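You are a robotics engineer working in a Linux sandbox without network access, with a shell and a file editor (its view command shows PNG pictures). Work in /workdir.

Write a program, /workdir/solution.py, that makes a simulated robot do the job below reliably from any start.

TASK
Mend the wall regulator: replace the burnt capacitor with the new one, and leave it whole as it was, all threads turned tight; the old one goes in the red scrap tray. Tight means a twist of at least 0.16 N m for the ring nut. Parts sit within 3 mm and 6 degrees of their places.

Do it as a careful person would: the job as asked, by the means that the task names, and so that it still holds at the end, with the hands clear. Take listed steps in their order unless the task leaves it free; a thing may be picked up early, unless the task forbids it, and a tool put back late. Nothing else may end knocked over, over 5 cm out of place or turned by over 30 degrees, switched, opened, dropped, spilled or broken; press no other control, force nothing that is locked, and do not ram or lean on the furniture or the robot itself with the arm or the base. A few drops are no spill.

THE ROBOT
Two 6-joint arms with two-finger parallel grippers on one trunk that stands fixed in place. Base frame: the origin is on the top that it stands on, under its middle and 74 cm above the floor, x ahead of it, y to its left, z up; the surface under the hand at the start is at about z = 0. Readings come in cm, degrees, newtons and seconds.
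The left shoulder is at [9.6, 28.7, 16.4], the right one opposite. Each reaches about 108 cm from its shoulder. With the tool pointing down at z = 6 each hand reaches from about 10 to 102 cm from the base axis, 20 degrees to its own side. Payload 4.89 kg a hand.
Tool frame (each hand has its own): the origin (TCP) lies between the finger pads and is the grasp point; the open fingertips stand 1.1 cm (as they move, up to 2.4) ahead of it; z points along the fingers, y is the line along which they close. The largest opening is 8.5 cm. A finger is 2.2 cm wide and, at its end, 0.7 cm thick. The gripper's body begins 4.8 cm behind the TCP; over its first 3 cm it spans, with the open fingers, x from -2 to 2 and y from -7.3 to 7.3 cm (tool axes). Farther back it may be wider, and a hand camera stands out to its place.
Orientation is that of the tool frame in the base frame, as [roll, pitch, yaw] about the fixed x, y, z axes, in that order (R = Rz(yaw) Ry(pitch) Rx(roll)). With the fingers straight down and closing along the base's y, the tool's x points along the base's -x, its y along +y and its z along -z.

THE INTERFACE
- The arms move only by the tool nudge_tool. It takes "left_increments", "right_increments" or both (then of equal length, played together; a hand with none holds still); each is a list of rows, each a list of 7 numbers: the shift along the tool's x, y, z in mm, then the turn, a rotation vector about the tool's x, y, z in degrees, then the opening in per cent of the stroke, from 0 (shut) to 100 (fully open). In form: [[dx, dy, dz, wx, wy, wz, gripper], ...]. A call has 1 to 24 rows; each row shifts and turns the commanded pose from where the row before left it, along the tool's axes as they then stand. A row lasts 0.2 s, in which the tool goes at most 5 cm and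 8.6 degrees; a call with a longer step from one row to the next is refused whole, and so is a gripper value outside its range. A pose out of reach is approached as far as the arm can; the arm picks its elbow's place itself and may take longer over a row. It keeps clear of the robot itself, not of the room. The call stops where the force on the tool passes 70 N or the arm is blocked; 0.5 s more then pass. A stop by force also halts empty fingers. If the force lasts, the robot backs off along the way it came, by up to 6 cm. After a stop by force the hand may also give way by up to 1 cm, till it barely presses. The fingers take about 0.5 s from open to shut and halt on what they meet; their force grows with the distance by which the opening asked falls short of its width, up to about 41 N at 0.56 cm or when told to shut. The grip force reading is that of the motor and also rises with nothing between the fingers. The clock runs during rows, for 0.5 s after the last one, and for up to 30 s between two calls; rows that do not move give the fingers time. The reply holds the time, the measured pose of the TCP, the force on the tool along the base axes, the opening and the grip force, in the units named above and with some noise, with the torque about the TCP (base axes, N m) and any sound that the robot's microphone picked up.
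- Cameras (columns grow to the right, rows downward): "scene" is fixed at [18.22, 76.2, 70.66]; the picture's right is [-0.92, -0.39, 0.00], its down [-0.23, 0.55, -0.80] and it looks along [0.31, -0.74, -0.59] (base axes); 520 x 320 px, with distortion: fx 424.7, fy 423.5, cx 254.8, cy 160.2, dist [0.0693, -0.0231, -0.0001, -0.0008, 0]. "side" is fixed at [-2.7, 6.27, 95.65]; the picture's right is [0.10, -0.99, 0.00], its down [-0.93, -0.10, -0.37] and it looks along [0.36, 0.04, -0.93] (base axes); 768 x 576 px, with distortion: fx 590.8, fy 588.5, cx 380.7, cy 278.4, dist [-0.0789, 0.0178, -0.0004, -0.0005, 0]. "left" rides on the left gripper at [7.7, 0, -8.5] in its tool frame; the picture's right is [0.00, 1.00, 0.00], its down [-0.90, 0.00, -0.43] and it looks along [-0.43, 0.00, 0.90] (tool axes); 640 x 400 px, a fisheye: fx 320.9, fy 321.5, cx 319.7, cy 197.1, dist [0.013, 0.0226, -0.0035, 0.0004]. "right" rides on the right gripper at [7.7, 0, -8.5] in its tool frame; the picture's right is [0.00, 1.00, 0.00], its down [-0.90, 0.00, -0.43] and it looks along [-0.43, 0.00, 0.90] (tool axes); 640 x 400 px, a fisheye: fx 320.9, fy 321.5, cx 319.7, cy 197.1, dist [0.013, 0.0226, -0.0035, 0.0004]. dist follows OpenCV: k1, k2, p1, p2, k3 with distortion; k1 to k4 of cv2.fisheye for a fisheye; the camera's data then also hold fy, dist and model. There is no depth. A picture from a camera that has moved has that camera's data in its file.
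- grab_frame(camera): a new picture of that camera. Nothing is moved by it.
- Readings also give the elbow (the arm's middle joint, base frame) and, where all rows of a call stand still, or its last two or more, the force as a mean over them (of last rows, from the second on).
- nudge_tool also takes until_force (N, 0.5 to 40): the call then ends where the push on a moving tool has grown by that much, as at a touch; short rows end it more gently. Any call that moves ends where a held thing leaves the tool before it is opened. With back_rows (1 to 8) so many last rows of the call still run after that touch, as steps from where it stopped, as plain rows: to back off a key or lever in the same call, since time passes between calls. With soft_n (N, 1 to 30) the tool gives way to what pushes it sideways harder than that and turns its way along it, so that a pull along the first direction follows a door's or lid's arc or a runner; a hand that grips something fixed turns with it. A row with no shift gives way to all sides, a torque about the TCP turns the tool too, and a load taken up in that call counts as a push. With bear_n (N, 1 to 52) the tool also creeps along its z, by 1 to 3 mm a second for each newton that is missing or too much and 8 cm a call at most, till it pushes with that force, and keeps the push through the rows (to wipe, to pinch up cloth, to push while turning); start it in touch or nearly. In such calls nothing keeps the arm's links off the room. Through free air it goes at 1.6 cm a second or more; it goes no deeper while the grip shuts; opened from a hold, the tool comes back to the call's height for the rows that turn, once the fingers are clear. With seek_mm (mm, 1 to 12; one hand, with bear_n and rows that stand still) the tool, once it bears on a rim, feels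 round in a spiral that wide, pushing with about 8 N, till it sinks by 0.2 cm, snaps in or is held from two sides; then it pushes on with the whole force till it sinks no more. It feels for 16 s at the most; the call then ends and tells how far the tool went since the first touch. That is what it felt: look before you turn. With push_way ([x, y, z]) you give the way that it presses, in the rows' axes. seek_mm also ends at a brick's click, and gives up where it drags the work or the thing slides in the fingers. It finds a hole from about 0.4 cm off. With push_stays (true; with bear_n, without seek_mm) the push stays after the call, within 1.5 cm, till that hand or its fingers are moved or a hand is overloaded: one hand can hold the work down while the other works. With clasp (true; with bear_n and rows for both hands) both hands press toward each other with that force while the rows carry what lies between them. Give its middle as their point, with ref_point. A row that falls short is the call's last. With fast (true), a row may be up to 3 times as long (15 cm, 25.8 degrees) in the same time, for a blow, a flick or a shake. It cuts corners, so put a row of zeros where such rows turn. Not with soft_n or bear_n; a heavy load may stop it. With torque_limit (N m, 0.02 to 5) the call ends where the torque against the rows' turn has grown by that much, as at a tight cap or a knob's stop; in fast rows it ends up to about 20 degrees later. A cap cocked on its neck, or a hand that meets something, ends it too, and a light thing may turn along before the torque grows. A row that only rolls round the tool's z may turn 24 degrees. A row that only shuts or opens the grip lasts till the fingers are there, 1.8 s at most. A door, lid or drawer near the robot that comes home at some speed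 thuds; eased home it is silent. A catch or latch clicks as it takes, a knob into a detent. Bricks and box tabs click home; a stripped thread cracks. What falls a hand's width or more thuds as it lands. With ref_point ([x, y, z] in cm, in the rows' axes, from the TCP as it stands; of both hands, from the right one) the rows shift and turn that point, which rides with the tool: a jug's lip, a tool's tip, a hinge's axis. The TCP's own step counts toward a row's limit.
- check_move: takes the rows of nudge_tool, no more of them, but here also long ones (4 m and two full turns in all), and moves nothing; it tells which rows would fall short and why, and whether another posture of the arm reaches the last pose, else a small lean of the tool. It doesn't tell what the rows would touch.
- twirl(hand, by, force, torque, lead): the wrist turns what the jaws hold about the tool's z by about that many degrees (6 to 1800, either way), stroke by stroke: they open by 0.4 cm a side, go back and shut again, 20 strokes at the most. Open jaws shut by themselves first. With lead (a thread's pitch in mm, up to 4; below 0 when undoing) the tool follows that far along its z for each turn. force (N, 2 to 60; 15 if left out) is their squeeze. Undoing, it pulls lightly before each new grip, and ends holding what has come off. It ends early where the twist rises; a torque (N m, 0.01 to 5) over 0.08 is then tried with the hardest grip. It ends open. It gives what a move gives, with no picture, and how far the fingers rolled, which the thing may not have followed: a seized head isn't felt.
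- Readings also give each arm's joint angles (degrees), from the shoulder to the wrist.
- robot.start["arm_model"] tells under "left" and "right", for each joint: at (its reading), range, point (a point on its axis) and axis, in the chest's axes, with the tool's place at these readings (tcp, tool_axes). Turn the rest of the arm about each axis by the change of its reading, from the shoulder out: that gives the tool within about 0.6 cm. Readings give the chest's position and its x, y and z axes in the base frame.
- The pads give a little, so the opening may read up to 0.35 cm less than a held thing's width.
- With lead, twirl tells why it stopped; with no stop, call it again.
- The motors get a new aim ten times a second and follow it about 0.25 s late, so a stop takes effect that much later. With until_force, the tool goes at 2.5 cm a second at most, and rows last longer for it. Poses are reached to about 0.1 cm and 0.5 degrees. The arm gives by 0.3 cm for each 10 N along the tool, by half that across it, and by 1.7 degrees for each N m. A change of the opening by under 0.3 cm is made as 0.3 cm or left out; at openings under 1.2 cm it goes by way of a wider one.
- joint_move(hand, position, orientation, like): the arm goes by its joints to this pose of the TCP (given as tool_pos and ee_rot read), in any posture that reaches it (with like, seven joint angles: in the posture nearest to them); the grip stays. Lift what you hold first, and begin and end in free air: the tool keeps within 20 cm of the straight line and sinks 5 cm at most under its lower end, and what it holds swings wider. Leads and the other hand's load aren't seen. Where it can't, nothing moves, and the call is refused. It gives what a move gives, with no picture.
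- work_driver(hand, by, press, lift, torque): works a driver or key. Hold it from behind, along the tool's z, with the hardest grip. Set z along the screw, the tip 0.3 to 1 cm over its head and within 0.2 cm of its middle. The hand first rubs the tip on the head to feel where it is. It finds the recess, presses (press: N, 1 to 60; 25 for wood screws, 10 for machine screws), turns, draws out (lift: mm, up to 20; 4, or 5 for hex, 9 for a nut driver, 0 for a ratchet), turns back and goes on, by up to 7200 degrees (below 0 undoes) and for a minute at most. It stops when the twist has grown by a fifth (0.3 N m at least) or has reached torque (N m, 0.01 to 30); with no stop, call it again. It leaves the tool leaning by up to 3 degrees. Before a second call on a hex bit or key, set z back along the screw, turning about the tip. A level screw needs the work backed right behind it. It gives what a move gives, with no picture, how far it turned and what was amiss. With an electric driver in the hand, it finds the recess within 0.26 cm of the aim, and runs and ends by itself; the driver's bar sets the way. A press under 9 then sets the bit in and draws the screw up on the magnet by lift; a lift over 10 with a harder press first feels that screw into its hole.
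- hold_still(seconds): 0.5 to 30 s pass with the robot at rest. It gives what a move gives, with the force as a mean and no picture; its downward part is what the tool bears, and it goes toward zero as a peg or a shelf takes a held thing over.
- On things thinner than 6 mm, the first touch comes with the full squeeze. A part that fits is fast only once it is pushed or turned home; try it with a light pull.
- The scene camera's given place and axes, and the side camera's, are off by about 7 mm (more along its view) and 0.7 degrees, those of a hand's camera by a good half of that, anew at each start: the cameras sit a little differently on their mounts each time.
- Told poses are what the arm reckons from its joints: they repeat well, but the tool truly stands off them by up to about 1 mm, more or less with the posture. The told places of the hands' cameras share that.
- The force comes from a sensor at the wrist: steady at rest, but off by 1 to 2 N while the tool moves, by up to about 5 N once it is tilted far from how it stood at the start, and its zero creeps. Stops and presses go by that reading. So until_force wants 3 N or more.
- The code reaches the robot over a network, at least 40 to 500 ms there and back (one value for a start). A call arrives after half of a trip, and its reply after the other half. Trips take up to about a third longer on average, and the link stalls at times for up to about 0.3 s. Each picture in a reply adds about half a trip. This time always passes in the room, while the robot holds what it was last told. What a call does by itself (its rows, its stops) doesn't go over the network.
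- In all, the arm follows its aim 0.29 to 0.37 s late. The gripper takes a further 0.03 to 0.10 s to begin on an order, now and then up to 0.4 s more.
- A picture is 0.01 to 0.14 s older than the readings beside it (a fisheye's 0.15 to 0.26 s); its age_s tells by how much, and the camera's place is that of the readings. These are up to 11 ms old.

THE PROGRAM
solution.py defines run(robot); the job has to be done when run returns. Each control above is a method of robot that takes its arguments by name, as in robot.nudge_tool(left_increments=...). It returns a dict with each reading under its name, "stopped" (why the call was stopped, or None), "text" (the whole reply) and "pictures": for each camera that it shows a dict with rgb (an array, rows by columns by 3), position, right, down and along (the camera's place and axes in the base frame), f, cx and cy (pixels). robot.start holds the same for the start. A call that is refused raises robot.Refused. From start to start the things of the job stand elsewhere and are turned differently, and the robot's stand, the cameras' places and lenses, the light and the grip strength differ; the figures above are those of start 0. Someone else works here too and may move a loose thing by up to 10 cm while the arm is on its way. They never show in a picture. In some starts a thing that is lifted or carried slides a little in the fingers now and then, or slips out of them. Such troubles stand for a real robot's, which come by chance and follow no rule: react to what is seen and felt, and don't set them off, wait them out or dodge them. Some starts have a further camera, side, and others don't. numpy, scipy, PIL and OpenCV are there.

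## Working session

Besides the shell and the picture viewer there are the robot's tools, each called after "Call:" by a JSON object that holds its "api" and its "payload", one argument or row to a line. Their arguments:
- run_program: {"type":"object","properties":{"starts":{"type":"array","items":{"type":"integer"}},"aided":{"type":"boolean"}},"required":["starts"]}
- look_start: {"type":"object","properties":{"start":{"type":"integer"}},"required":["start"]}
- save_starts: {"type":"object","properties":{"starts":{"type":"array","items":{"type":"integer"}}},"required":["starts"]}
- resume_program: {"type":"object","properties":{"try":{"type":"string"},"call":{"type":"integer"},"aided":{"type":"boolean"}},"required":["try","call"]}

Start 0 reads:
time_s: 0.0
left_tool_pos: [54.07, 40.96, 23.86]
left_ee_rot: [180.0, 0.0, 180.0]
left_force: [-0.1, 0.0, -0.1]
left_wrist_torque: [0.0, -0.02, 0.0]
left_gripper_width: 8.53
left_grip_force: 0.0
left_joint angles: [-14.9, -2.0, 0.0, 108.0, 105.9, 90.0, -14.9]
left_elbow: [4.69, 40.9, 58.89]
right_tool_pos: [55.2, -9.89, 33.37]
right_ee_rot: [180.0, 0.0, 180.0]
right_force: [0.0, 0.1, 0.2]
right_wrist_torque: [-0.02, 0.01, 0.01]
right_gripper_width: 8.53
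right_grip_force: 0.1
right_joint angles: [19.9, 10.9, 0.0, 80.0, 90.8, 90.0, 19.9]
right_elbow: [13.29, -38.59, 58.11]
chest position: [-0.0, 0.01, 16.4]
chest axes: [[1.0, 0.0, 0.0], [0.0, 1.0, 0.0], [0.0, 0.0, 1.0]]
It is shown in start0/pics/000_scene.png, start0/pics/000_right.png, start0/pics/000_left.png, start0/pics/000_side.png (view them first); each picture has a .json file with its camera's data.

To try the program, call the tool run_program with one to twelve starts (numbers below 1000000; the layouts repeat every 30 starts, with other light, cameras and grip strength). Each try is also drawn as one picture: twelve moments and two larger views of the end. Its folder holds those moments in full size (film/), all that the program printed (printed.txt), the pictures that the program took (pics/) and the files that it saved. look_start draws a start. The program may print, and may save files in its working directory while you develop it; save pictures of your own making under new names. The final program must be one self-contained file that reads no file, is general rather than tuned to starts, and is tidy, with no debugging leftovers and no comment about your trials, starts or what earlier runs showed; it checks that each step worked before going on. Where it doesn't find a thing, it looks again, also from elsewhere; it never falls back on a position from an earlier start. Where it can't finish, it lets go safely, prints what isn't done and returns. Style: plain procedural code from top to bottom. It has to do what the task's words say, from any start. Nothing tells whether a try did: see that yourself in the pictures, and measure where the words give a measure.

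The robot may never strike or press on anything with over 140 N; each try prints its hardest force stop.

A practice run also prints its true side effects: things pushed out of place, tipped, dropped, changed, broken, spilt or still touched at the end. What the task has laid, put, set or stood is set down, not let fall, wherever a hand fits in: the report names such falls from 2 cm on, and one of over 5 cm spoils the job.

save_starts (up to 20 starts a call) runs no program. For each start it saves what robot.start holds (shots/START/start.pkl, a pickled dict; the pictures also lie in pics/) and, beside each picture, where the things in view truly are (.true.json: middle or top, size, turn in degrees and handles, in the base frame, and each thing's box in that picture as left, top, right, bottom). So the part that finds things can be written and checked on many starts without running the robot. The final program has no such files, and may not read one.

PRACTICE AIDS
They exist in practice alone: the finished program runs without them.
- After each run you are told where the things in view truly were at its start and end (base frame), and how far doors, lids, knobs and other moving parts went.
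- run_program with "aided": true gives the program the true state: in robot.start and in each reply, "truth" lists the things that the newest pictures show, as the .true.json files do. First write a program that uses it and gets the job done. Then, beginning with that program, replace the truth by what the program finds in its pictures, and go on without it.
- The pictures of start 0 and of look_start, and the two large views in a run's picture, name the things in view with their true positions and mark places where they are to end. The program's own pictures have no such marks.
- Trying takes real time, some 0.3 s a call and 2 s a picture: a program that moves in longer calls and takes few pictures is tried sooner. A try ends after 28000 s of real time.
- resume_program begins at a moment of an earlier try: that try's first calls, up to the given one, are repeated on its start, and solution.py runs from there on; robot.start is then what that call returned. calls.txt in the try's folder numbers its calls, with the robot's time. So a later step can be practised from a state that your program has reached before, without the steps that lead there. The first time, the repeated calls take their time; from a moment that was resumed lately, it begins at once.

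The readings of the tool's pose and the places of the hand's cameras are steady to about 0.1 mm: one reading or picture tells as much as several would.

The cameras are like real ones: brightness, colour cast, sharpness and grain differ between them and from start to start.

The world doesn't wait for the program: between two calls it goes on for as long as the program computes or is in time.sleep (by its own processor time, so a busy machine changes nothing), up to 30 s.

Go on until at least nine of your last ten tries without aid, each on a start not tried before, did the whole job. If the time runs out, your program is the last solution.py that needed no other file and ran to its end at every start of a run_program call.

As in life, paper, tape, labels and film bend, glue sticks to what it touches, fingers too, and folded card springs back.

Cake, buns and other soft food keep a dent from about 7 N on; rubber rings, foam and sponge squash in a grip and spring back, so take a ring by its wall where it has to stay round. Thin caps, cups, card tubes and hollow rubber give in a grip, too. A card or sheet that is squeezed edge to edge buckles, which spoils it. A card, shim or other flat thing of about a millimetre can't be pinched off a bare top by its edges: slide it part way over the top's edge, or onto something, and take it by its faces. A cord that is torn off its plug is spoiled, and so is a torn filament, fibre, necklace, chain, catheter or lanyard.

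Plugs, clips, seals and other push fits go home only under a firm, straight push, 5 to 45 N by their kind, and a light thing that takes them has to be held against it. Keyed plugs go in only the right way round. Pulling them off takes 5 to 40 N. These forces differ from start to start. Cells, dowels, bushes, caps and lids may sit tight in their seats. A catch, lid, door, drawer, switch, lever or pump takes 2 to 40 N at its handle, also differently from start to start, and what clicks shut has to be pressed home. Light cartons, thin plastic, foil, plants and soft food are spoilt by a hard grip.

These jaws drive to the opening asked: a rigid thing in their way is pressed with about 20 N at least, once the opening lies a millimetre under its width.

```bash
cd /workdir; ls -laR . | head -60; for f in start0/pics/*.json; do echo $f; cat $f; echo; done; nproc; free -g; python3 -c "import cv2, numpy, scipy; print(cv2.__version__, numpy.__version__, scipy.__version__)"
```

```text
.:
total 16
drwxr-xr-x  4 agent agent 4096 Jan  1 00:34 .
drwxr-xr-x 22 root  root  4096 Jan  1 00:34 ..
drwxr-xr-x  2 agent agent 4096 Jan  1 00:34 pics
drwxr-xr-x  3 agent agent 4096 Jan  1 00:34 start0

./pics:
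total 8
drwxr-xr-x 2 agent agent 4096 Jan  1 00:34 .
drwxr-xr-x 4 agent agent 4096 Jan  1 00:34 ..

./start0:
total 12
drwxr-xr-x 3 agent agent 4096 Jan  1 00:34 .
drwxr-xr-x 4 agent agent 4096 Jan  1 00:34 ..
drwxr-xr-x 2 agent agent 4096 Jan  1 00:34 pics

./start0/pics:
total 1532
drwxr-xr-x 2 agent agent   4096 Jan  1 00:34 .
drwxr-xr-x 3 agent agent   4096 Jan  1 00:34 ..
-rw-r--r-- 1 agent agent    267 Jan  1  1970 000_left.json
-rw-r--r-- 1 agent agent 306174 Jan  1  1970 000_left.png
-rw-r--r-- 1 agent agent    267 Jan  1  1970 000_right.json
-rw-r--r-- 1 agent agent 406642 Jan  1  1970 000_right.png
-rw-r--r-- 1 agent agent    274 Jan  1  1970 000_scene.json
-rw-r--r-- 1 agent agent 234134 Jan  1  1970 000_scene.png
-rw-r--r-- 1 agent agent    271 Jan  1  1970 000_side.json
-rw-r--r-- 1 agent agent 589025 Jan  1  1970 000_side.png
start0/pics/000_left.json
{"position": [46.34, 40.9, 32.42], "right": [0.0017, 1.0, 0.0007], "down": [0.9026, -0.0018, 0.4305], "along": [0.4305, -0.0002, -0.9026], "f": 320.9, "cx": 319.7, "cy": 197.1, "fy": 321.5, "dist": [0.013, 0.0226, -0.0035, 0.0004], "model": "fisheye", "age_s": 0.193}
start0/pics/000_right.json
{"position": [47.41, -9.88, 41.82], "right": [0.0015, 1.0, 0.0009], "down": [0.9026, -0.0018, 0.4303], "along": [0.4303, 0.0002, -0.9026], "f": 320.9, "cx": 319.7, "cy": 197.1, "fy": 321.5, "dist": [0.013, 0.0226, -0.0035, 0.0004], "model": "fisheye", "age_s": 0.226}
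start0/pics/000_scene.json
{"position": [18.22, 76.2, 70.66], "right": [-0.921, -0.3897, 0.0], "down": [-0.2318, 0.5477, -0.8039], "along": [0.3133, -0.7404, -0.5948], "f": 424.7, "cx": 254.8, "cy": 160.2, "fy": 423.5, "dist": [0.0693, -0.0231, -0.0001, -0.0008, 0], "model": "radial", "age_s": 0.063}
start0/pics/000_side.json
{"position": [-2.7, 6.27, 95.65], "right": [0.105, -0.9945, 0.0], "down": [-0.9254, -0.0978, -0.3661], "along": [0.3641, 0.0385, -0.9306], "f": 590.8, "cx": 380.7, "cy": 278.4, "fy": 588.5, "dist": [-0.0789, 0.0178, -0.0004, -0.0005, 0], "model": "radial", "age_s": 0.09}
2
               total        used        free      shared  buff/cache   available
Mem:               3           0           3           0           0           3
Swap:              0           0           0
4.12.0 2.3.5 1.16.1
```

View /workdir/start0/pics/000_scene.png

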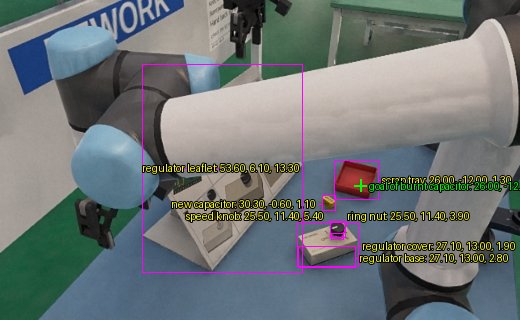

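View /workdir/start0/pics/000_right.png

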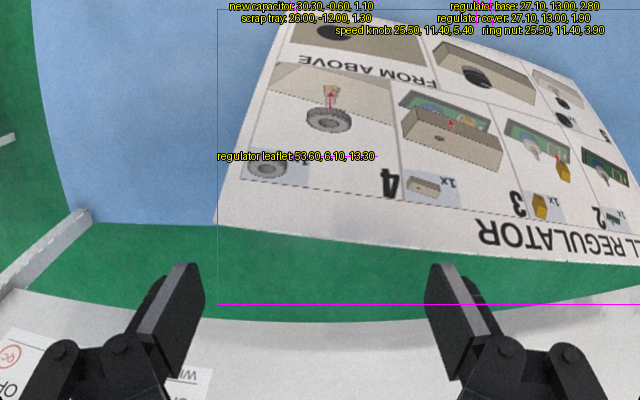

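View /workdir/start0/pics/000_left.png

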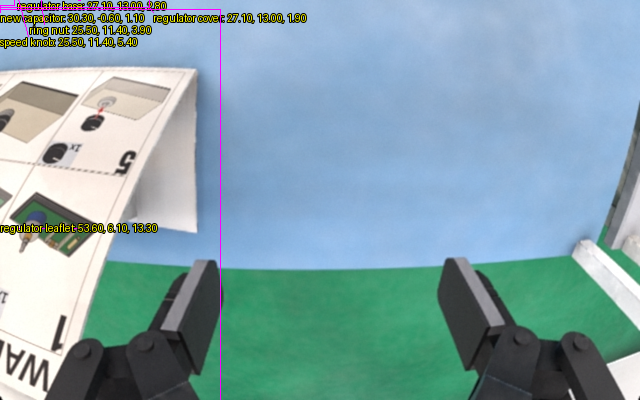

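View /workdir/start0/pics/000_side.png

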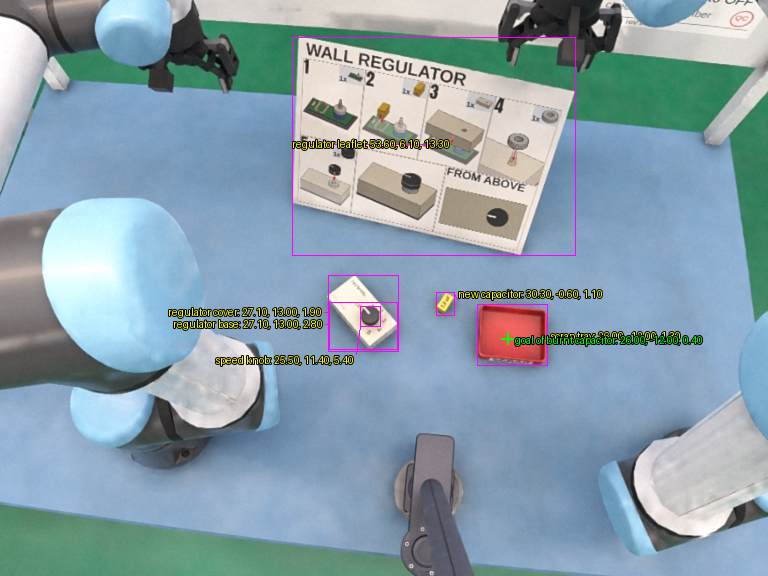

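Call:
{"api": "save_starts", "payload": {
  "starts": [0,1,2,3,4,5,6,7,8,9,10,11,12,13,14,15,16,17,18,19]
}}

```text
shots/0: start.pkl, pics/000_scene.true.json, pics/000_right.true.json, pics/000_left.true.json, pics/000_side.true.json
shots/1: start.pkl, pics/000_scene.true.json, pics/000_right.true.json, pics/000_left.true.json, pics/000_side.true.json
shots/2: start.pkl, pics/000_scene.true.json, pics/000_right.true.json, pics/000_left.true.json, pics/000_side.true.json
shots/3: start.pkl, pics/000_scene.true.json, pics/000_right.true.json, pics/000_left.true.json, pics/000_side.true.json
shots/4: start.pkl, pics/000_scene.true.json, pics/000_right.true.json, pics/000_left.true.json, pics/000_side.true.json
shots/5: start.pkl, pics/000_scene.true.json, pics/000_right.true.json, pics/000_left.true.json, pics/000_side.true.json
shots/6: start.pkl, pics/000_scene.true.json, pics/000_right.true.json, pics/000_left.true.json, pics/000_side.true.json
shots/7: start.pkl, pics/000_scene.true.json, pics/000_right.true.json, pics/000_left.true.json, pics/000_side.true.json
shots/8: start.pkl, pics/000_scene.true.json, pics/000_right.true.json, pics/000_left.true.json, pics/000_side.true.json
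shots/9: start.pkl, pics/000_scene.true.json, pics/000_right.true.json, pics/000_left.true.json, pics/000_side.true.json
shots/10: start.pkl, pics/000_scene.true.json, pics/000_right.true.json, pics/000_left.true.json, pics/000_side.true.json
shots/11: start.pkl, pics/000_scene.true.json, pics/000_right.true.json, pics/000_left.true.json, pics/000_side.true.json
shots/12: start.pkl, pics/000_scene.true.json, pics/000_right.true.json, pics/000_left.true.json, pics/000_side.true.json
shots/13: start.pkl, pics/000_scene.true.json, pics/000_right.true.json, pics/000_left.true.json, pics/000_side.true.json
shots/14: start.pkl, pics/000_scene.true.json, pics/000_right.true.json, pics/000_left.true.json, pics/000_side.true.json
shots/15: start.pkl, pics/000_scene.true.json, pics/000_right.true.json, pics/000_left.true.json, pics/000_side.true.json
shots/16: start.pkl, pics/000_scene.true.json, pics/000_right.true.json, pics/000_left.true.json, pics/000_side.true.json
shots/17: start.pkl, pics/000_scene.true.json, pics/000_right.true.json, pics/000_left.true.json, pics/000_side.true.json
shots/18: start.pkl, pics/000_scene.true.json, pics/000_right.true.json, pics/000_left.true.json, pics/000_side.true.json
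shots/19: start.pkl, pics/000_scene.true.json, pics/000_right.true.json, pics/000_left.true.json, pics/000_side.true.json
```

```bash
cd /workdir; ls shots/0 shots/0/pics; cat shots/0/pics/000_side.true.json; python3 -c "
import pickle
d=pickle.load(open('shots/0/start.pkl','rb'))
for k,v in d.items():
    if k=='pictures':
        for c,p in v.items(): print(c,{a:(b if a!='rgb' else b.shape) for a,b in p.items()})
    else: print(k,repr(v))
"
```

```text
shots/0:
pics
start.pkl

shots/0/pics:
000_left.json
000_left.png
000_left.true.json
000_right.json
000_right.png
000_right.true.json
000_scene.json
000_scene.png
000_scene.true.json
000_side.json
000_side.png
000_side.true.json
{"time_s": 0.0, "things": [{"name": "regulator base", "centre": [27.1, 13.0, 2.8], "size": [11.1, 5.9, 5.6], "yaw": -134.0, "tilt": 0, "foot_top_z": [0.0, 5.6], "box": [329, 302, 397, 349]}, {"name": "new capacitor", "centre": [30.3, -0.6, 1.1], "size": [1.6, 3.0, 2.2], "yaw": -117.0, "tilt": 0, "foot_top_z": [0.0, 2.2], "box": [436, 292, 454, 315]}, {"name": "regulator cover", "centre": [27.1, 13.0, 1.9], "size": [11.1, 5.9, 3.1], "yaw": -134.0, "tilt": 0, "foot_top_z": [0.4, 3.5], "box": [328, 275, 398, 351]}, {"name": "ring nut", "centre": [25.5, 11.4, 3.9], "size": [2.6, 2.6, 0.9], "yaw": -134.0, "tilt": 0, "foot_top_z": [3.5, 4.4]}, {"name": "speed knob", "centre": [25.5, 11.4, 5.4], "size": [3.0, 3.0, 1.6], "yaw": -134.0, "tilt": 0, "foot_top_z": [4.6, 6.2], "box": [360, 306, 380, 326]}, {"name": "red scrap tray", "top": [26.0, -12.0, 0.4], "size": [10.0, 8.0], "yaw": -90.0}, {"name": "regulator leaflet", "centre": [53.6, 6.1, 13.3], "size": [42.0, 19.3, 26.5], "yaw": -98.0, "tilt": 0, "foot_top_z": [0.0, 26.5], "box": [292, 37, 575, 255]}, {"name": "scrap tray", "centre": [26.0, -12.0,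 1.3], "size": [11.0, 9.0, 2.5], "yaw": -90.0, "tilt": 0, "foot_top_z": [0.0, 2.5], "box": [477, 304, 547, 365]}]}stopped None
text 'time_s: 0.0\nleft_tool_pos: [54.07, 40.96, 23.86]\nleft_ee_rot: [180.0, 0.0, 180.0]\nleft_force: [-0.1, 0.0, -0.1]\nleft_wrist_torque: [0.0, -0.02, 0.0]\nleft_gripper_width: 8.53\nleft_grip_force: 0.0\nleft_joint angles: [-14.9, -2.0, 0.0, 108.0, 105.9, 90.0, -14.9]\nleft_elbow: [4.69, 40.9, 58.89]\nright_tool_pos: [55.2, -9.89, 33.37]\nright_ee_rot: [180.0, 0.0, 180.0]\nright_force: [0.0, 0.1, 0.2]\nright_wrist_torque: [-0.02, 0.01, 0.01]\nright_gripper_width: 8.53\nright_grip_force: 0.1\nright_joint angles: [19.9, 10.9, 0.0, 80.0, 90.8, 90.0, 19.9]\nright_elbow: [13.29, -38.59, 58.11]\nchest position: [-0.0, 0.01, 16.4]\nchest axes: [[1.0, 0.0, 0.0], [0.0, 1.0, 0.0], [0.0, 0.0, 1.0]]'
time_s 0.0
left_tool_pos [54.07, 40.96, 23.86]
left_ee_rot [180.0, 0.0, 180.0]
left_force [-0.1, 0.0, -0.1]
left_wrist_torque [0.0, -0.02, 0.0]
left_gripper_width 8.53
left_grip_force 0.0
left_joint angles [-14.9, -2.0, 0.0, 108.0, 105.9, 90.0, -14.9]
left_elbow [4.69, 40.9, 58.89]
right_tool_pos [55.2, -9.89, 33.37]
right_ee_rot [180.0, 0.0, 180.0]
right_force [0.0, 0.1, 0.2]
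right_wrist_torque [-0.02, 0.01, 0.01]
right_gripper_width 8.53
right_grip_force 0.1
right_joint angles [19.9, 10.9, 0.0, 80.0, 90.8, 90.0, 19.9]
right_elbow [13.29, -38.59, 58.11]
chest position [-0.0, 0.01, 16.4]
chest axes [[1.0, 0.0, 0.0], [0.0, 1.0, 0.0], [0.0, 0.0, 1.0]]
scene {'position': array([18.22, 76.2 , 70.66]), 'right': array([-0.921 , -0.3897,  0.    ]), 'down': array([-0.2318,  0.5477, -0.8039]), 'along': array([ 0.3133, -0.7404, -0.5948]), 'f': 424.7, 'cx': 254.8, 'cy': 160.2, 'fy': 423.5, 'dist': array([ 0.0693, -0.0231, -0.0001, -0.0008,  0.    ]), 'model': 'radial', 'age_s': 0.063, 'rgb': (320, 520, 3)}
right {'position': array([47.41, -9.88, 41.82]), 'right': array([1.5e-03, 1.0e+00, 9.0e-04]), 'down': array([ 0.9026, -0.0018,  0.4303]), 'along': array([ 4.303e-01,  2.000e-04, -9.026e-01]), 'f': 320.9, 'cx': 319.7, 'cy': 197.1, 'fy': 321.5, 'dist': array([ 0.013 ,  0.0226, -0.0035,  0.0004]), 'model': 'fisheye', 'age_s': 0.226, 'rgb': (400, 640, 3)}
left {'position': array([46.34, 40.9 , 32.42]), 'right': array([1.7e-03, 1.0e+00, 7.0e-04]), 'down': array([ 0.9026, -0.0018,  0.4305]), 'along': array([ 4.305e-01, -2.000e-04, -9.026e-01]), 'f': 320.9, 'cx': 319.7, 'cy': 197.1, 'fy': 321.5, 'dist': array([ 0.013 ,  0.0226, -0.0035,  0.0004]), 'model': 'fisheye', 'age_s': 0.193, 'rgb': (400, 640, 3)}
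side {'position': array([-2.7 ,  6.27, 95.65]), 'right': array([ 0.105 , -0.9945,  0.    ]), 'down': array([-0.9254, -0.0978, -0.3661]), 'along': array([ 0.3641,  0.0385, -0.9306]), 'f': 590.8, 'cx': 380.7, 'cy': 278.4, 'fy': 588.5, 'dist': array([-0.0789,  0.0178, -0.0004, -0.0005,  0.    ]), 'model': 'radial', 'age_s': 0.09, 'rgb': (576, 768, 3)}
arm_model {'left': {'at': [-14.94, -2.02, 0.01, 107.98, 105.94, 89.98, -14.92], 'range': [[-170.0, 170.0], [-95.0, 112.0], [0.0, 0.0], [2.0, 164.0], [-66.0, 273.0], [-170.0, 170.0], [-175.0, 175.0]], 'point': [[6.0, 42.0, 0.0], [9.56, 28.67, 0.0], [9.56, 28.67, 0.0], [4.73, 40.94, 42.48], [41.15, 50.65, 31.7], [44.42, 38.38, 31.7], [54.08, 40.96, 21.7]], 'axis': [[0.0, 0.0, -1.0], [-0.2578, 0.9662, 0.0], [0.0, 0.0, 0.0], [-0.2578, 0.9662, 0.0], [0.2578, -0.9662, 0.0], [0.9662, 0.2578, -0.0003], [0.0003, 0.0003, 1.0]], 'slides': [False, False, False, False, False, False, False], 'tcp': [54.08, 40.95, 7.49], 'tool_axes': [[-1.0, -0.0003, 0.0003], [-0.0003, 1.0, -0.0003], [-0.0003, -0.0003, -1.0]]}, 'right': {'at': [19.95, 10.86, 0.0, 79.97, 90.83, 89.99, 19.92], 'range': [[-170.0, 170.0], [-95.0, 112.0], [0.0, 0.0], [2.0, 164.0], [-66.0, 273.0], [-170.0, 170.0], [-175.0, 175.0]], 'point': [[6.0, -42.0, 0.0], [1.29, -29.03, 0.0], [1.29, -29.03, 0.0], [13.29, -38.61, 41.74], [50.13, -25.24, 41.17], [45.8, -13.3, 41.17], [55.2, -9.89, 31.17]], 'axis': [[0.0, 0.0, 1.0], [-0.3412, 0.94, 0.0], [0.0, 0.0, 0.0], [-0.3412, 0.94, 0.0], [0.3412, -0.94, 0.0], [-0.94, -0.3412, 0.0001], [-0.0001, 0.0001, -1.0]], 'slides': [False, False, False, False, False, False, False], 'tcp': [55.2, -9.89, 16.97], 'tool_axes': [[-1.0, -0.0004, 0.0001], [-0.0004, 1.0, 0.0001], [-0.0001, 0.0001, -1.0]]}}
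```

Call:
{"api": "save_starts", "payload": {
  "starts": [20,21,22,23,24,25,26,27,28,29]
}}

```text
shots/20: start.pkl, pics/000_scene.true.json, pics/000_right.true.json, pics/000_left.true.json, pics/000_side.true.json
shots/21: start.pkl, pics/000_scene.true.json, pics/000_right.true.json, pics/000_left.true.json, pics/000_side.true.json
shots/22: start.pkl, pics/000_scene.true.json, pics/000_right.true.json, pics/000_left.true.json, pics/000_side.true.json
shots/23: start.pkl, pics/000_scene.true.json, pics/000_right.true.json, pics/000_left.true.json, pics/000_side.true.json
shots/24: start.pkl, pics/000_scene.true.json, pics/000_right.true.json, pics/000_left.true.json, pics/000_side.true.json
shots/25: start.pkl, pics/000_scene.true.json, pics/000_right.true.json, pics/000_left.true.json, pics/000_side.true.json
shots/26: start.pkl, pics/000_scene.true.json, pics/000_right.true.json, pics/000_left.true.json, pics/000_side.true.json
shots/27: start.pkl, pics/000_scene.true.json, pics/000_right.true.json, pics/000_left.true.json, pics/000_side.true.json
shots/28: start.pkl, pics/000_scene.true.json, pics/000_right.true.json, pics/000_left.true.json, pics/000_side.true.json
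shots/29: start.pkl, pics/000_scene.true.json, pics/000_right.true.json, pics/000_left.true.json, pics/000_side.true.json
```

```bash
cd /workdir; cat > summ.py <<'E'
import pickle, json, glob, os
for s in range(30):
    d=pickle.load(open(f'shots/{s}/start.pkl','rb'))
    th={}
    for f in glob.glob(f'shots/{s}/pics/*.true.json'):
        for t in json.load(open(f))['things']: th[t['name']]=t
    print(s, list(d['pictures']), d['left_tool_pos'], d['left_ee_rot'], d['right_tool_pos'], d['right_ee_rot'], d['chest position'])
    for n,t in th.items():
        if n=='red scrap tray': continue
        print('    ',n,t.get('centre',t.get('top')),t['size'],t['yaw'],t.get('foot_top_z'))
E
python3 summ.py
```

```text
0 ['scene', 'right', 'left', 'side'] [54.07, 40.96, 23.86] [180.0, 0.0, 180.0] [55.2, -9.89, 33.37] [180.0, 0.0, 180.0] [-0.0, 0.01, 16.4]
     regulator base [27.1, 13.0, 2.8] [11.1, 5.9, 5.6] -134.0 [0.0, 5.6]
     new capacitor [30.3, -0.6, 1.1] [1.6, 3.0, 2.2] -117.0 [0.0, 2.2]
     regulator cover [27.1, 13.0, 1.9] [11.1, 5.9, 3.1] -134.0 [0.4, 3.5]
     ring nut [25.5, 11.4, 3.9] [2.6, 2.6, 0.9] -134.0 [3.5, 4.4]
     speed knob [25.5, 11.4, 5.4] [3.0, 3.0, 1.6] -134.0 [4.6, 6.2]
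     regulator leaflet [53.6, 6.1, 13.3] [42.0, 19.3, 26.5] -98.0 [0.0, 26.5]
     scrap tray [26.0, -12.0, 1.3] [11.0, 9.0, 2.5] -90.0 [0.0, 2.5]
1 ['scene', 'right', 'left', 'side'] [58.12, 23.42, 30.43] [180.0, 0.0, -180.0] [57.98, -19.87, 27.62] [-180.0, 0.0, 180.0] [0.01, -0.01, 16.42]
     regulator base [13.2, -0.1, 2.8] [11.1, 5.9, 5.6] -7.0 [0.0, 5.6]
     new capacitor [32.5, -3.2, 1.1] [1.6, 3.0, 2.2] 91.0 [0.0, 2.2]
     regulator cover [13.2, -0.1, 1.9] [11.1, 5.9, 3.1] -7.0 [0.4, 3.5]
     ring nut [15.4, -0.4, 3.9] [2.6, 2.6, 0.9] -7.0 [3.5, 4.4]
     speed knob [15.4, -0.4, 5.4] [3.0, 3.0, 1.6] -7.0 [4.6, 6.2]
     regulator leaflet [56.4, 18.3, 13.3] [42.0, 19.3, 26.5] -78.0 [0.0, 26.5]
     scrap tray [35.3, 13.1, 1.3] [11.0, 9.0, 2.5] 103.0 [0.0, 2.5]
2 ['scene', 'right', 'left', 'side'] [49.55, 38.86, 24.95] [180.0, 0.0, -179.9] [55.37, -9.12, 30.78] [179.9, 0.1, 179.9] [0.0, 0.01, 16.4]
     regulator base [32.4, 12.7, 2.8] [11.1, 5.9, 5.6] -106.0 [0.0, 5.6]
     new capacitor [31.0, -2.4, 1.1] [1.6, 3.0, 2.2] -44.0 [0.0, 2.2]
     regulator cover [32.4, 12.7, 1.9] [11.1, 5.9, 3.1] -106.0 [0.4, 3.5]
     ring nut [31.8, 10.6, 3.9] [2.6, 2.6, 0.9] -106.0 [3.5, 4.4]
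     speed knob [31.8, 10.6, 5.4] [3.0, 3.0, 1.6] -106.0 [4.6, 6.2]
     regulator leaflet [55.6, 8.0, 13.3] [42.0, 19.3, 26.5] -87.0 [0.0, 26.5]
3 ['scene', 'right', 'left', 'side'] [42.58, 47.49, 25.29] [180.0, 0.0, 180.0] [38.48, 5.13, 27.11] [179.9, 0.0, 180.0] [-0.0, 0.0, 16.4]
     regulator base [14.8, 10.7, 2.8] [11.1, 5.9, 5.6] -159.0 [0.0, 5.6]
     new capacitor [10.0, 18.5, 1.1] [1.6, 3.0, 2.2] 75.0 [0.0, 2.2]
     regulator cover [14.8, 10.7, 1.9] [11.1, 5.9, 3.1] -159.0 [0.4, 3.5]
     ring nut [12.7, 10.0, 3.9] [2.6, 2.6, 0.9] -159.0 [3.5, 4.4]
     speed knob [12.7, 10.0, 5.4] [3.0, 3.0, 1.6] -159.0 [4.6, 6.2]
     regulator leaflet [41.3, 21.7, 13.3] [42.0, 19.3, 26.5] -89.0 [0.0, 26.5]
     scrap tray [22.7, -5.0, 1.3] [11.0, 9.0, 2.5] -92.0 [0.0, 2.5]
4 ['scene', 'right', 'left', 'side'] [59.09, 29.92, 32.66] [-179.9, 0.1, -180.0] [58.05, -19.77, 26.6] [-180.0, 0.0, -180.0] [0.0, -0.0, 16.39]
     regulator base [23.5, 4.7, 2.8] [11.1, 5.9, 5.6] -15.0 [0.0, 5.6]
     new capacitor [18.2, 12.6, 1.1] [1.6, 3.0, 2.2] 131.0 [0.0, 2.2]
     regulator cover [23.5, 4.7, 1.9] [11.1, 5.9, 3.1] -15.0 [0.4, 3.5]
     ring nut [25.6, 4.1, 3.9] [2.6, 2.6, 0.9] -15.0 [3.5, 4.4]
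     speed knob [25.6, 4.1, 5.4] [3.0, 3.0, 1.6] -15.0 [4.6, 6.2]
     regulator leaflet [53.0, 24.0, 13.3] [42.0, 19.3, 26.5] -89.0 [0.0, 26.5]
     scrap tray [31.0, -12.0, 1.3] [11.0, 9.0, 2.5] -90.0 [0.0, 2.5]
5 ['scene', 'right', 'left', 'side'] [60.18, 52.8, 27.37] [180.0, 0.0, -180.0] [55.56, -7.47, 28.63] [179.9, -0.1, 179.9] [0.0, -0.02, 16.39]
     regulator base [27.3, 10.5, 2.8] [11.1, 5.9, 5.6] -93.0 [0.0, 5.6]
     new capacitor [18.7, 10.1, 1.1] [1.6, 3.0, 2.2] -144.0 [0.0, 2.2]
     regulator cover [27.3, 10.5, 1.9] [11.1, 5.9, 3.1] -93.0 [0.4, 3.5]
     ring nut [27.2, 8.4, 3.9] [2.6, 2.6, 0.9] -93.0 [3.5, 4.4]
     speed knob [27.2, 8.4, 5.4] [3.0, 3.0, 1.6] -93.0 [4.6, 6.2]
     regulator leaflet [53.6, 7.1, 13.3] [42.0, 19.3, 26.5] -76.0 [0.0, 26.5]
6 ['scene', 'right', 'left', 'side'] [57.35, 53.8, 31.44] [-180.0, -0.1, 179.9] [55.66, -6.62, 30.32] [179.9, 0.0, -180.0] [-0.0, -0.01, 16.4]
     regulator base [19.9, 9.2, 2.8] [11.1, 5.9, 5.6] -83.0 [0.0, 5.6]
     new capacitor [23.9, 21.5, 1.1] [1.6, 3.0, 2.2] -165.0 [0.0, 2.2]
     regulator cover [19.9, 9.2, 1.9] [11.1, 5.9, 3.1] -83.0 [0.4, 3.5]
     ring nut [20.2, 7.1, 3.9] [2.6, 2.6, 0.9] -83.0 [3.5, 4.4]
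     speed knob [20.2, 7.1, 5.4] [3.0, 3.0, 1.6] -83.0 [4.6, 6.2]
     regulator leaflet [46.7, 23.3, 13.3] [42.0, 19.3, 26.5] -71.0 [0.0, 26.5]
     scrap tray [23.7, -7.9, 1.3] [11.0, 9.0, 2.5] -164.0 [0.0, 2.5]
7 ['scene', 'right', 'left', 'side'] [52.86, 55.14, 33.31] [-180.0, 0.0, 180.0] [59.1, -10.05, 28.77] [180.0, -0.1, 180.0] [-0.0, -0.01, 16.4]
     regulator base [29.3, 15.5, 2.8] [11.1, 5.9, 5.6] -31.0 [0.0, 5.6]
     new capacitor [30.2, -2.1, 1.1] [1.6, 3.0, 2.2] -23.0 [0.0, 2.2]
     regulator cover [29.3, 15.5, 1.9] [11.1, 5.9, 3.1] -31.0 [0.4, 3.5]
     ring nut [31.2, 14.4, 3.9] [2.6, 2.6, 0.9] -31.0 [3.5, 4.4]
     speed knob [31.2, 14.4, 5.4] [3.0, 3.0, 1.6] -31.0 [4.6, 6.2]
     regulator leaflet [55.1, 3.8, 13.3] [42.0, 19.3, 26.5] -92.0 [0.0, 26.5]
     scrap tray [26.0, -12.0, 1.3] [11.0, 9.0, 2.5] -90.0 [0.0, 2.5]
8 ['scene', 'right', 'left', 'side'] [39.14, 51.54, 34.45] [180.0, 0.0, -180.0] [47.11, 5.35, 28.34] [-180.0, 0.0, 180.0] [0.01, 0.01, 16.4]
     regulator base [21.3, 20.3, 2.8] [11.1, 5.9, 5.6] -66.0 [0.0, 5.6]
     new capacitor [39.1, 18.5, 1.1] [1.6, 3.0, 2.2] -169.0 [0.0, 2.2]
     regulator cover [21.3, 20.3, 1.9] [11.1, 5.9, 3.1] -66.0 [0.4, 3.5]
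     ring nut [22.2, 18.3, 3.9] [2.6, 2.6, 0.9] -66.0 [3.5, 4.4]
     speed knob [22.2, 18.3, 5.4] [3.0, 3.0, 1.6] -66.0 [4.6, 6.2]
     regulator leaflet [56.4, 18.8, 13.3] [42.0, 19.3, 26.5] -95.0 [0.0, 26.5]
     scrap tray [21.7, 1.2, 1.3] [11.0, 9.0, 2.5] 100.0 [0.0, 2.5]
9 ['scene', 'right', 'left', 'side'] [38.37, -6.13, 32.98] [-179.9, 0.0, -180.0] [44.65, -62.27, 27.15] [-179.9, 0.1, -180.0] [-0.0, 0.0, 16.4]
     regulator base [10.8, -9.9, 2.8] [11.1, 5.9, 5.6] -104.0 [0.0, 5.6]
     new capacitor [23.3, 12.1, 1.1] [1.6, 3.0, 2.2] 87.0 [0.0, 2.2]
     regulator cover [10.8, -9.9, 1.9] [11.1, 5.9, 3.1] -104.0 [0.4, 3.5]
     ring nut [10.3, -12.1, 3.9] [2.6, 2.6, 0.9] -104.0 [3.5, 4.4]
     speed knob [10.3, -12.1, 5.4] [3.0, 3.0, 1.6] -104.0 [4.6, 6.2]
     scrap tray [28.4, -7.5, 1.3] [11.0, 9.0, 2.5] -89.0 [0.0, 2.5]
     regulator leaflet [58.8, 7.1, 13.3] [42.0, 19.3, 26.5] -88.0 [0.0, 26.5]
10 ['scene', 'right', 'left', 'side'] [52.02, 60.63, 26.72] [180.0, 0.0, 180.0] [38.83, 2.36, 33.37] [-180.0, 0.1, 179.9] [-0.0, 0.01, 16.4]
     regulator base [14.5, 18.8, 2.8] [11.1, 5.9, 5.6] -154.0 [0.0, 5.6]
     new capacitor [7.0, 9.0, 1.1] [1.6, 3.0, 2.2] 158.0 [0.0, 2.2]
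     regulator cover [14.5, 18.8, 1.9] [11.1, 5.9, 3.1] -154.0 [0.4, 3.5]
     ring nut [12.5, 17.9, 3.9] [2.6, 2.6, 0.9] -154.0 [3.5, 4.4]
     speed knob [12.5, 17.9, 5.4] [3.0, 3.0, 1.6] -154.0 [4.6, 6.2]
     regulator leaflet [45.5, 22.5, 13.3] [42.0, 19.3, 26.5] -92.0 [0.0, 26.5]
     scrap tray [17.0, -3.8, 1.3] [11.0, 9.0, 2.5] 102.0 [0.0, 2.5]
11 ['scene', 'right', 'left', 'side'] [66.65, 8.07, 24.08] [-179.9, -0.1, 180.0] [65.47, -39.72, 24.91] [-179.9, 0.0, -180.0] [-0.03, -0.01, 16.39]
     regulator base [37.3, -10.2, 2.8] [11.1, 5.9, 5.6] -89.0 [0.0, 5.6]
     new capacitor [29.3, 14.7, 1.1] [1.6, 3.0, 2.2] -134.0 [0.0, 2.2]
     regulator cover [37.3, -10.2, 1.9] [11.1, 5.9, 3.1] -89.0 [0.4, 3.5]
     ring nut [37.4, -12.4, 3.9] [2.6, 2.6, 0.9] -89.0 [3.5, 4.4]
     speed knob [37.4, -12.4, 5.4] [3.0, 3.0, 1.6] -89.0 [4.6, 6.2]
     regulator leaflet [57.9, 6.7, 13.3] [42.0, 19.3, 26.5] -86.0 [0.0, 26.5]
12 ['scene', 'right', 'left', 'side'] [54.02, 15.05, 24.63] [-180.0, -0.1, 180.0] [50.14, -25.17, 34.53] [180.0, -0.1, 180.0] [-0.01, -0.01, 16.42]
     regulator base [28.2, 3.3, 2.8] [11.1, 5.9, 5.6] -68.0 [0.0, 5.6]
     new capacitor [30.8, -12.7, 1.1] [1.6, 3.0, 2.2] -71.0 [0.0, 2.2]
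     regulator cover [28.2, 3.3, 1.9] [11.1, 5.9, 3.1] -68.0 [0.4, 3.5]
     ring nut [29.0, 1.2, 3.9] [2.6, 2.6, 0.9] -68.0 [3.5, 4.4]
     speed knob [29.0, 1.2, 5.4] [3.0, 3.0, 1.6] -68.0 [4.6, 6.2]
     regulator leaflet [56.8, 5.4, 13.3] [42.0, 19.3, 26.5] -85.0 [0.0, 26.5]
13 ['scene', 'right', 'left', 'side'] [51.04, 38.86, 27.8] [180.0, 0.0, 180.0] [47.02, -6.34, 23.89] [-180.0, 0.0, 180.0] [-0.0, -0.0, 16.39]
     regulator base [13.9, 4.9, 2.8] [11.1, 5.9, 5.6] -52.0 [0.0, 5.6]
     new capacitor [26.4, 14.1, 1.1] [1.6, 3.0, 2.2] 22.0 [0.0, 2.2]
     regulator cover [13.9, 4.9, 1.9] [11.1, 5.9, 3.1] -52.0 [0.4, 3.5]
     ring nut [15.2, 3.2, 3.9] [2.6, 2.6, 0.9] -52.0 [3.5, 4.4]
     speed knob [15.2, 3.2, 5.4] [3.0, 3.0, 1.6] -52.0 [4.6, 6.2]
     regulator leaflet [47.7, 5.0, 13.3] [42.0, 19.3, 26.5] -70.0 [0.0, 26.5]
     scrap tray [22.3, -17.7, 1.3] [11.0, 9.0, 2.5] -170.0 [0.0, 2.5]
14 ['scene', 'right', 'left', 'side'] [50.43, 51.48, 28.99] [180.0, 0.0, -180.0] [38.38, 6.12, 34.69] [179.9, 0.0, 180.0] [0.01, -0.01, 16.4]
     regulator base [30.0, 15.9, 2.8] [11.1, 5.9, 5.6] -85.0 [0.0, 5.6]
     new capacitor [26.3, 6.8, 1.1] [1.6, 3.0, 2.2] 8.0 [0.0, 2.2]
     regulator cover [30.0, 15.9, 1.9] [11.1, 5.9, 3.1] -85.0 [0.4, 3.5]
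     ring nut [30.2, 13.7, 3.9] [2.6, 2.6, 0.9] -85.0 [3.5, 4.4]
     speed knob [30.2, 13.7, 5.4] [3.0, 3.0, 1.6] -85.0 [4.6, 6.2]
     regulator leaflet [48.7, 20.6, 13.3] [42.0, 19.3, 26.5] -93.0 [0.0, 26.5]
     scrap tray [16.8, 17.1, 1.3] [11.0, 9.0, 2.5] 132.0 [0.0, 2.5]
15 ['scene', 'right', 'left', 'side'] [61.5, 47.32, 34.67] [-179.8, 0.1, -179.8] [54.02, -15.18, 33.63] [180.0, -0.1, -180.0] [0.0, 0.0, 16.39]
     regulator base [29.0, 8.2, 2.8] [11.1, 5.9, 5.6] -84.0 [0.0, 5.6]
     new capacitor [14.2, 6.1, 1.1] [1.6, 3.0, 2.2] 35.0 [0.0, 2.2]
     regulator cover [29.0, 8.2, 1.9] [11.1, 5.9, 3.1] -84.0 [0.4, 3.5]
     ring nut [29.2, 6.0, 3.9] [2.6, 2.6, 0.9] -84.0 [3.5, 4.4]
     speed knob [29.2, 6.0, 5.4] [3.0, 3.0, 1.6] -84.0 [4.6, 6.2]
     regulator leaflet [54.9, 25.5, 13.3] [42.0, 19.3, 26.5] -79.0 [0.0, 26.5]
     scrap tray [25.6, -8.6, 1.3] [11.0, 9.0, 2.5] -22.0 [0.0, 2.5]
16 ['scene', 'right', 'left', 'side'] [57.84, 48.24, 30.91] [180.0, 0.0, 180.0] [38.83, 2.15, 33.73] [-180.0, 0.0, 179.9] [0.01, -0.01, 16.4]
     regulator base [28.7, 14.0, 2.8] [11.1, 5.9, 5.6] -100.0 [0.0, 5.6]
     new capacitor [30.5, 3.8, 1.1] [1.6, 3.0, 2.2] 170.0 [0.0, 2.2]
     regulator cover [28.7, 14.0, 1.9] [11.1, 5.9, 3.1] -100.0 [0.4, 3.5]
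     ring nut [28.3, 11.8, 3.9] [2.6, 2.6, 0.9] -100.0 [3.5, 4.4]
     speed knob [28.3, 11.8, 5.4] [3.0, 3.0, 1.6] -100.0 [4.6, 6.2]
     regulator leaflet [53.1, 22.8, 13.3] [42.0, 19.3, 26.5] -92.0 [0.0, 26.5]
     scrap tray [13.5, -3.8, 1.3] [11.0, 9.0, 2.5] 96.0 [0.0, 2.5]
17 ['scene', 'right', 'left', 'side'] [51.83, 21.33, 32.88] [-179.9, 0.0, 179.9] [61.82, -19.25, 24.92] [-180.0, 0.0, 180.0] [-0.01, -0.01, 16.41]
     regulator base [14.0, -1.1, 2.8] [11.1, 5.9, 5.6] -55.0 [0.0, 5.6]
     new capacitor [24.2, 18.5, 1.1] [1.6, 3.0, 2.2] 102.0 [0.0, 2.2]
     regulator cover [14.0, -1.1, 1.9] [11.1, 5.9, 3.1] -55.0 [0.4, 3.5]
     ring nut [15.3, -2.9, 3.9] [2.6, 2.6, 0.9] -55.0 [3.5, 4.4]
     speed knob [15.3, -2.9, 5.4] [3.0, 3.0, 1.6] -55.0 [4.6, 6.2]
     regulator leaflet [52.1, 4.1, 13.3] [42.0, 19.3, 26.5] -94.0 [0.0, 26.5]
     scrap tray [30.5, -0.6, 1.3] [11.0, 9.0, 2.5] 84.0 [0.0, 2.5]
18 ['scene', 'right', 'left', 'side'] [37.67, 49.0, 24.86] [180.0, 0.0, 180.0] [38.74, 2.72, 33.62] [-180.0, 0.0, 179.9] [-0.0, -0.0, 16.4]
     regulator base [15.5, 11.9, 2.8] [11.1, 5.9, 5.6] -79.0 [0.0, 5.6]
     new capacitor [20.8, 28.8, 1.1] [1.6, 3.0, 2.2] -64.0 [0.0, 2.2]
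     regulator cover [15.5, 11.9, 1.9] [11.1, 5.9, 3.1] -79.0 [0.4, 3.5]
     ring nut [15.9, 9.7, 3.9] [2.6, 2.6, 0.9] -79.0 [3.5, 4.4]
     speed knob [15.9, 9.7, 5.4] [3.0, 3.0, 1.6] -79.0 [4.6, 6.2]
     scrap tray [35.8, 7.0, 1.3] [11.0, 9.0, 2.5] 80.0 [0.0, 2.5]
     regulator leaflet [57.6, 15.0, 13.3] [42.0, 19.3, 26.5] -95.0 [0.0, 26.5]
19 ['scene', 'right', 'left', 'side'] [56.34, 56.9, 23.9] [180.0, 0.0, -180.0] [47.4, -2.07, 29.17] [-180.0, 0.0, -180.0] [0.01, -0.0, 16.39]
     regulator base [29.6, 17.4, 2.8] [11.1, 5.9, 5.6] -115.0 [0.0, 5.6]
     new capacitor [29.7, 3.5, 1.1] [1.6, 3.0, 2.2] 132.0 [0.0, 2.2]
     regulator cover [29.6, 17.4, 1.9] [11.1, 5.9, 3.1] -115.0 [0.4, 3.5]
     ring nut [28.7, 15.4, 3.9] [2.6, 2.6, 0.9] -115.0 [3.5, 4.4]
     speed knob [28.7, 15.4, 5.4] [3.0, 3.0, 1.6] -115.0 [4.6, 6.2]
     regulator leaflet [50.0, 5.2, 13.3] [42.0, 19.3, 26.5] -94.0 [0.0, 26.5]
     scrap tray [25.7, -14.0, 1.3] [11.0, 9.0, 2.5] 92.0 [0.0, 2.5]
20 ['scene', 'right', 'left', 'side'] [52.01, 51.89, 28.3] [-180.0, 0.0, 179.9] [55.53, -7.38, 26.81] [-180.0, -0.1, -179.9] [0.01, 0.0, 16.41]
     regulator base [23.6, 13.6, 2.8] [11.1, 5.9, 5.6] -127.0 [0.0, 5.6]
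     new capacitor [37.1, -8.2, 1.1] [1.6, 3.0, 2.2] -120.0 [0.0, 2.2]
     regulator cover [23.6, 13.6, 1.9] [11.1, 5.9, 3.1] -127.0 [0.4, 3.5]
     ring nut [22.3, 11.9, 3.9] [2.6, 2.6, 0.9] -127.0 [3.5, 4.4]
     speed knob [22.3, 11.9, 5.4] [3.0, 3.0, 1.6] -127.0 [4.6, 6.2]
     regulator leaflet [55.4, -1.0, 13.3] [42.0, 19.3, 26.5] -101.0 [0.0, 26.5]
     scrap tray [25.1, -3.5, 1.3] [11.0, 9.0, 2.5] 125.0 [0.0, 2.5]
21 ['scene', 'right', 'left', 'side'] [54.58, 12.93, 24.61] [-180.0, 0.0, 180.0] [49.4, -26.54, 29.71] [179.9, 0.1, 180.0] [-0.01, -0.01, 16.38]
     regulator base [34.8, -5.8, 2.8] [11.1, 5.9, 5.6] -96.0 [0.0, 5.6]
     new capacitor [32.1, 17.9, 1.1] [1.6, 3.0, 2.2] 144.0 [0.0, 2.2]
     regulator cover [34.8, -5.8, 1.9] [11.1, 5.9, 3.1] -96.0 [0.4, 3.5]
     ring nut [34.5, -7.9, 3.9] [2.6, 2.6, 0.9] -96.0 [3.5, 4.4]
     speed knob [34.5, -7.9, 5.4] [3.0, 3.0, 1.6] -96.0 [4.6, 6.2]
     regulator leaflet [54.9, 5.9, 13.3] [42.0, 19.3, 26.5] -84.0 [0.0, 26.5]
22 ['scene', 'right', 'left', 'side'] [68.4, 39.34, 26.58] [-180.0, 0.0, -180.0] [54.33, -14.07, 32.87] [-180.0, 0.0, 180.0] [0.01, -0.01, 16.4]
     regulator base [36.5, 7.4, 2.8] [11.1, 5.9, 5.6] -103.0 [0.0, 5.6]
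     new capacitor [24.7, -5.5, 1.1] [1.6, 3.0, 2.2] -31.0 [0.0, 2.2]
     regulator cover [36.5, 7.4, 1.9] [11.1, 5.9, 3.1] -103.0 [0.4, 3.5]
     ring nut [36.0, 5.3, 3.9] [2.6, 2.6, 0.9] -103.0 [3.5, 4.4]
     speed knob [36.0, 5.3, 5.4] [3.0, 3.0, 1.6] -103.0 [4.6, 6.2]
     regulator leaflet [60.6, 4.0, 13.3] [42.0, 19.3, 26.5] -90.0 [0.0, 26.5]
23 ['scene', 'right', 'left', 'side'] [29.11, 76.69, 31.6] [180.0, 0.0, 180.0] [46.72, 8.43, 25.54] [180.0, 0.0, -180.0] [-0.02, -0.01, 16.4]
     regulator base [23.4, 34.2, 2.8] [11.1, 5.9, 5.6] -130.0 [0.0, 5.6]
     new capacitor [37.9, 8.6, 1.1] [1.6, 3.0, 2.2] 137.0 [0.0, 2.2]
     regulator cover [23.4, 34.2, 1.9] [11.1, 5.9, 3.1] -130.0 [0.4, 3.5]
     ring nut [22.0, 32.5, 3.9] [2.6, 2.6, 0.9] -130.0 [3.5, 4.4]
     speed knob [22.0, 32.5, 5.4] [3.0, 3.0, 1.6] -130.0 [4.6, 6.2]
     regulator leaflet [53.4, 21.3, 13.3] [42.0, 19.3, 26.5] -88.0 [0.0, 26.5]
     scrap tray [25.0, 13.9, 1.3] [11.0, 9.0, 2.5] -131.0 [0.0, 2.5]
24 ['scene', 'right', 'left', 'side'] [36.55, 50.06, 27.89] [-179.9, 0.0, 179.9] [46.63, 8.79, 33.7] [-180.0, -0.1, -179.9] [-0.0, -0.0, 16.41]
     regulator base [31.9, 24.5, 2.8] [11.1, 5.9, 5.6] -70.0 [0.0, 5.6]
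     new capacitor [11.9, 3.9, 1.1] [1.6, 3.0, 2.2] 175.0 [0.0, 2.2]
     regulator cover [31.9, 24.5, 1.9] [11.1, 5.9, 3.1] -70.0 [0.4, 3.5]
     ring nut [32.7, 22.5, 3.9] [2.6, 2.6, 0.9] -70.0 [3.5, 4.4]
     speed knob [32.7, 22.5, 5.4] [3.0, 3.0, 1.6] -70.0 [4.6, 6.2]
     regulator leaflet [52.4, 30.8, 13.3] [42.0, 19.3, 26.5] -94.0 [0.0, 26.5]
     scrap tray [30.3, 4.7, 1.3] [11.0, 9.0, 2.5] -97.0 [0.0, 2.5]
25 ['scene', 'right', 'left', 'side'] [47.55, 52.93, 24.84] [-180.0, 0.0, 180.0] [47.47, 1.5, 27.6] [180.0, 0.1, -179.9] [-0.02, 0.0, 16.42]
     regulator base [25.7, 16.5, 2.8] [11.1, 5.9, 5.6] -48.0 [0.0, 5.6]
     new capacitor [34.4, -2.7, 1.1] [1.6, 3.0, 2.2] 147.0 [0.0, 2.2]
     regulator cover [25.7, 16.5, 1.9] [11.1, 5.9, 3.1] -48.0 [0.4, 3.5]
     ring nut [27.2, 14.9, 3.9] [2.6, 2.6, 0.9] -48.0 [3.5, 4.4]
     speed knob [27.2, 14.9, 5.4] [3.0, 3.0, 1.6] -48.0 [4.6, 6.2]
     regulator leaflet [55.4, 14.4, 13.3] [42.0, 19.3, 26.5] -97.0 [0.0, 26.5]
     scrap tray [22.6, -6.1, 1.3] [11.0, 9.0, 2.5] 166.0 [0.0, 2.5]
26 ['scene', 'right', 'left', 'side'] [62.24, 21.6, 32.51] [-180.0, 0.0, 180.0] [56.11, -24.42, 25.08] [-180.0, 0.1, 179.9] [-0.01, 0.01, 16.41]
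     regulator base [35.9, -4.2, 2.8] [11.1, 5.9, 5.6] -170.0 [0.0, 5.6]
     new capacitor [23.8, 19.9, 1.1] [1.6, 3.0, 2.2] 28.0 [0.0, 2.2]
     regulator cover [35.9, -4.2, 1.9] [11.1, 5.9, 3.1] -170.0 [0.4, 3.5]
     ring nut [33.8, -4.6, 3.9] [2.6, 2.6, 0.9] -170.0 [3.5, 4.4]
     speed knob [33.8, -4.6, 5.4] [3.0, 3.0, 1.6] -170.0 [4.6, 6.2]
     regulator leaflet [56.8, 9.4, 13.3] [42.0, 19.3, 26.5] -94.0 [0.0, 26.5]
27 ['scene', 'right', 'left', 'side'] [51.6, 37.1, 34.19] [-179.9, 0.0, 179.9] [55.09, -10.6, 31.23] [180.0, 0.0, -179.9] [0.01, 0.01, 16.4]
     regulator base [25.5, 8.5, 2.8] [11.1, 5.9, 5.6] -93.0 [0.0, 5.6]
     new capacitor [33.3, -5.6, 1.1] [1.6, 3.0, 2.2] 100.0 [0.0, 2.2]
     regulator cover [25.5, 8.5, 1.9] [11.1, 5.9, 3.1] -93.0 [0.4, 3.5]
     ring nut [25.3, 6.3, 3.9] [2.6, 2.6, 0.9] -93.0 [3.5, 4.4]
     speed knob [25.3, 6.3, 5.4] [3.0, 3.0, 1.6] -93.0 [4.6, 6.2]
     regulator leaflet [54.0, 5.9, 13.3] [42.0, 19.3, 26.5] -91.0 [0.0, 26.5]
28 ['scene', 'right', 'left', 'side'] [44.13, 41.3, 26.81] [-180.0, 0.0, -180.0] [47.43, 1.8, 28.5] [179.9, 0.0, 180.0] [-0.01, 0.01, 16.38]
     regulator base [21.9, 11.8, 2.8] [11.1, 5.9, 5.6] -131.0 [0.0, 5.6]
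     new capacitor [37.6, 20.1, 1.1] [1.6, 3.0, 2.2] 8.0 [0.0, 2.2]
     regulator cover [21.9, 11.8, 1.9] [11.1, 5.9, 3.1] -131.0 [0.4, 3.5]
     ring nut [20.4, 10.2, 3.9] [2.6, 2.6, 0.9] -131.0 [3.5, 4.4]
     speed knob [20.4, 10.2, 5.4] [3.0, 3.0, 1.6] -131.0 [4.6, 6.2]
     regulator leaflet [58.6, 19.2, 13.3] [42.0, 19.3, 26.5] -106.0 [0.0, 26.5]
     scrap tray [35.2, 0.5, 1.3] [11.0, 9.0, 2.5] 92.0 [0.0, 2.5]
29 ['scene', 'right', 'left', 'side'] [51.44, 22.35, 34.19] [180.0, 0.0, 180.0] [62.43, -32.63, 33.77] [180.0, 0.0, 180.0] [-0.0, -0.01, 16.38]
     regulator base [27.4, -1.1, 2.8] [11.1, 5.9, 5.6] -83.0 [0.0, 5.6]
     new capacitor [33.3, 12.3, 1.1] [1.6, 3.0, 2.2] 40.0 [0.0, 2.2]
     regulator cover [27.4, -1.1, 1.9] [11.1, 5.9, 3.1] -83.0 [0.4, 3.5]
     ring nut [27.7, -3.3, 3.9] [2.6, 2.6, 0.9] -83.0 [3.5, 4.4]
     speed knob [27.7, -3.3, 5.4] [3.0, 3.0, 1.6] -83.0 [4.6, 6.2]
     regulator leaflet [53.8, 14.2, 13.3] [42.0, 19.3, 26.5] -84.0 [0.0, 26.5]
```

```bash
cd /workdir; mkdir -p v; cat > mont.py <<'E'
import pickle, cv2, numpy as np
for k in range(3):
    ims=[]
    for s in range(k*10,k*10+10):
        d=pickle.load(open(f'shots/{s}/start.pkl','rb'))
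        im=cv2.resize(d['pictures']['side']['rgb'],(480,360),interpolation=cv2.INTER_AREA)[:,:,::-1].copy()
        cv2.putText(im,str(s),(5,25),0,0.9,(0,0,255),2); ims.append(im)
    ims+= [np.zeros_like(ims[0])]*2
    cv2.imwrite(f'v/side{k}.png',np.vstack([np.hstack(ims[i*4:i*4+4]) for i in range(3)]))
d=pickle.load(open('shots/0/start.pkl','rb'))
im=d['pictures']['side']['rgb'][:,:,::-1]
cv2.imwrite('v/a.png',cv2.resize(im[20:390,280:590],None,fx=3.5,fy=3.5,interpolation=cv2.INTER_CUBIC))
E
python3 mont.py
```

```text
(no output)
```

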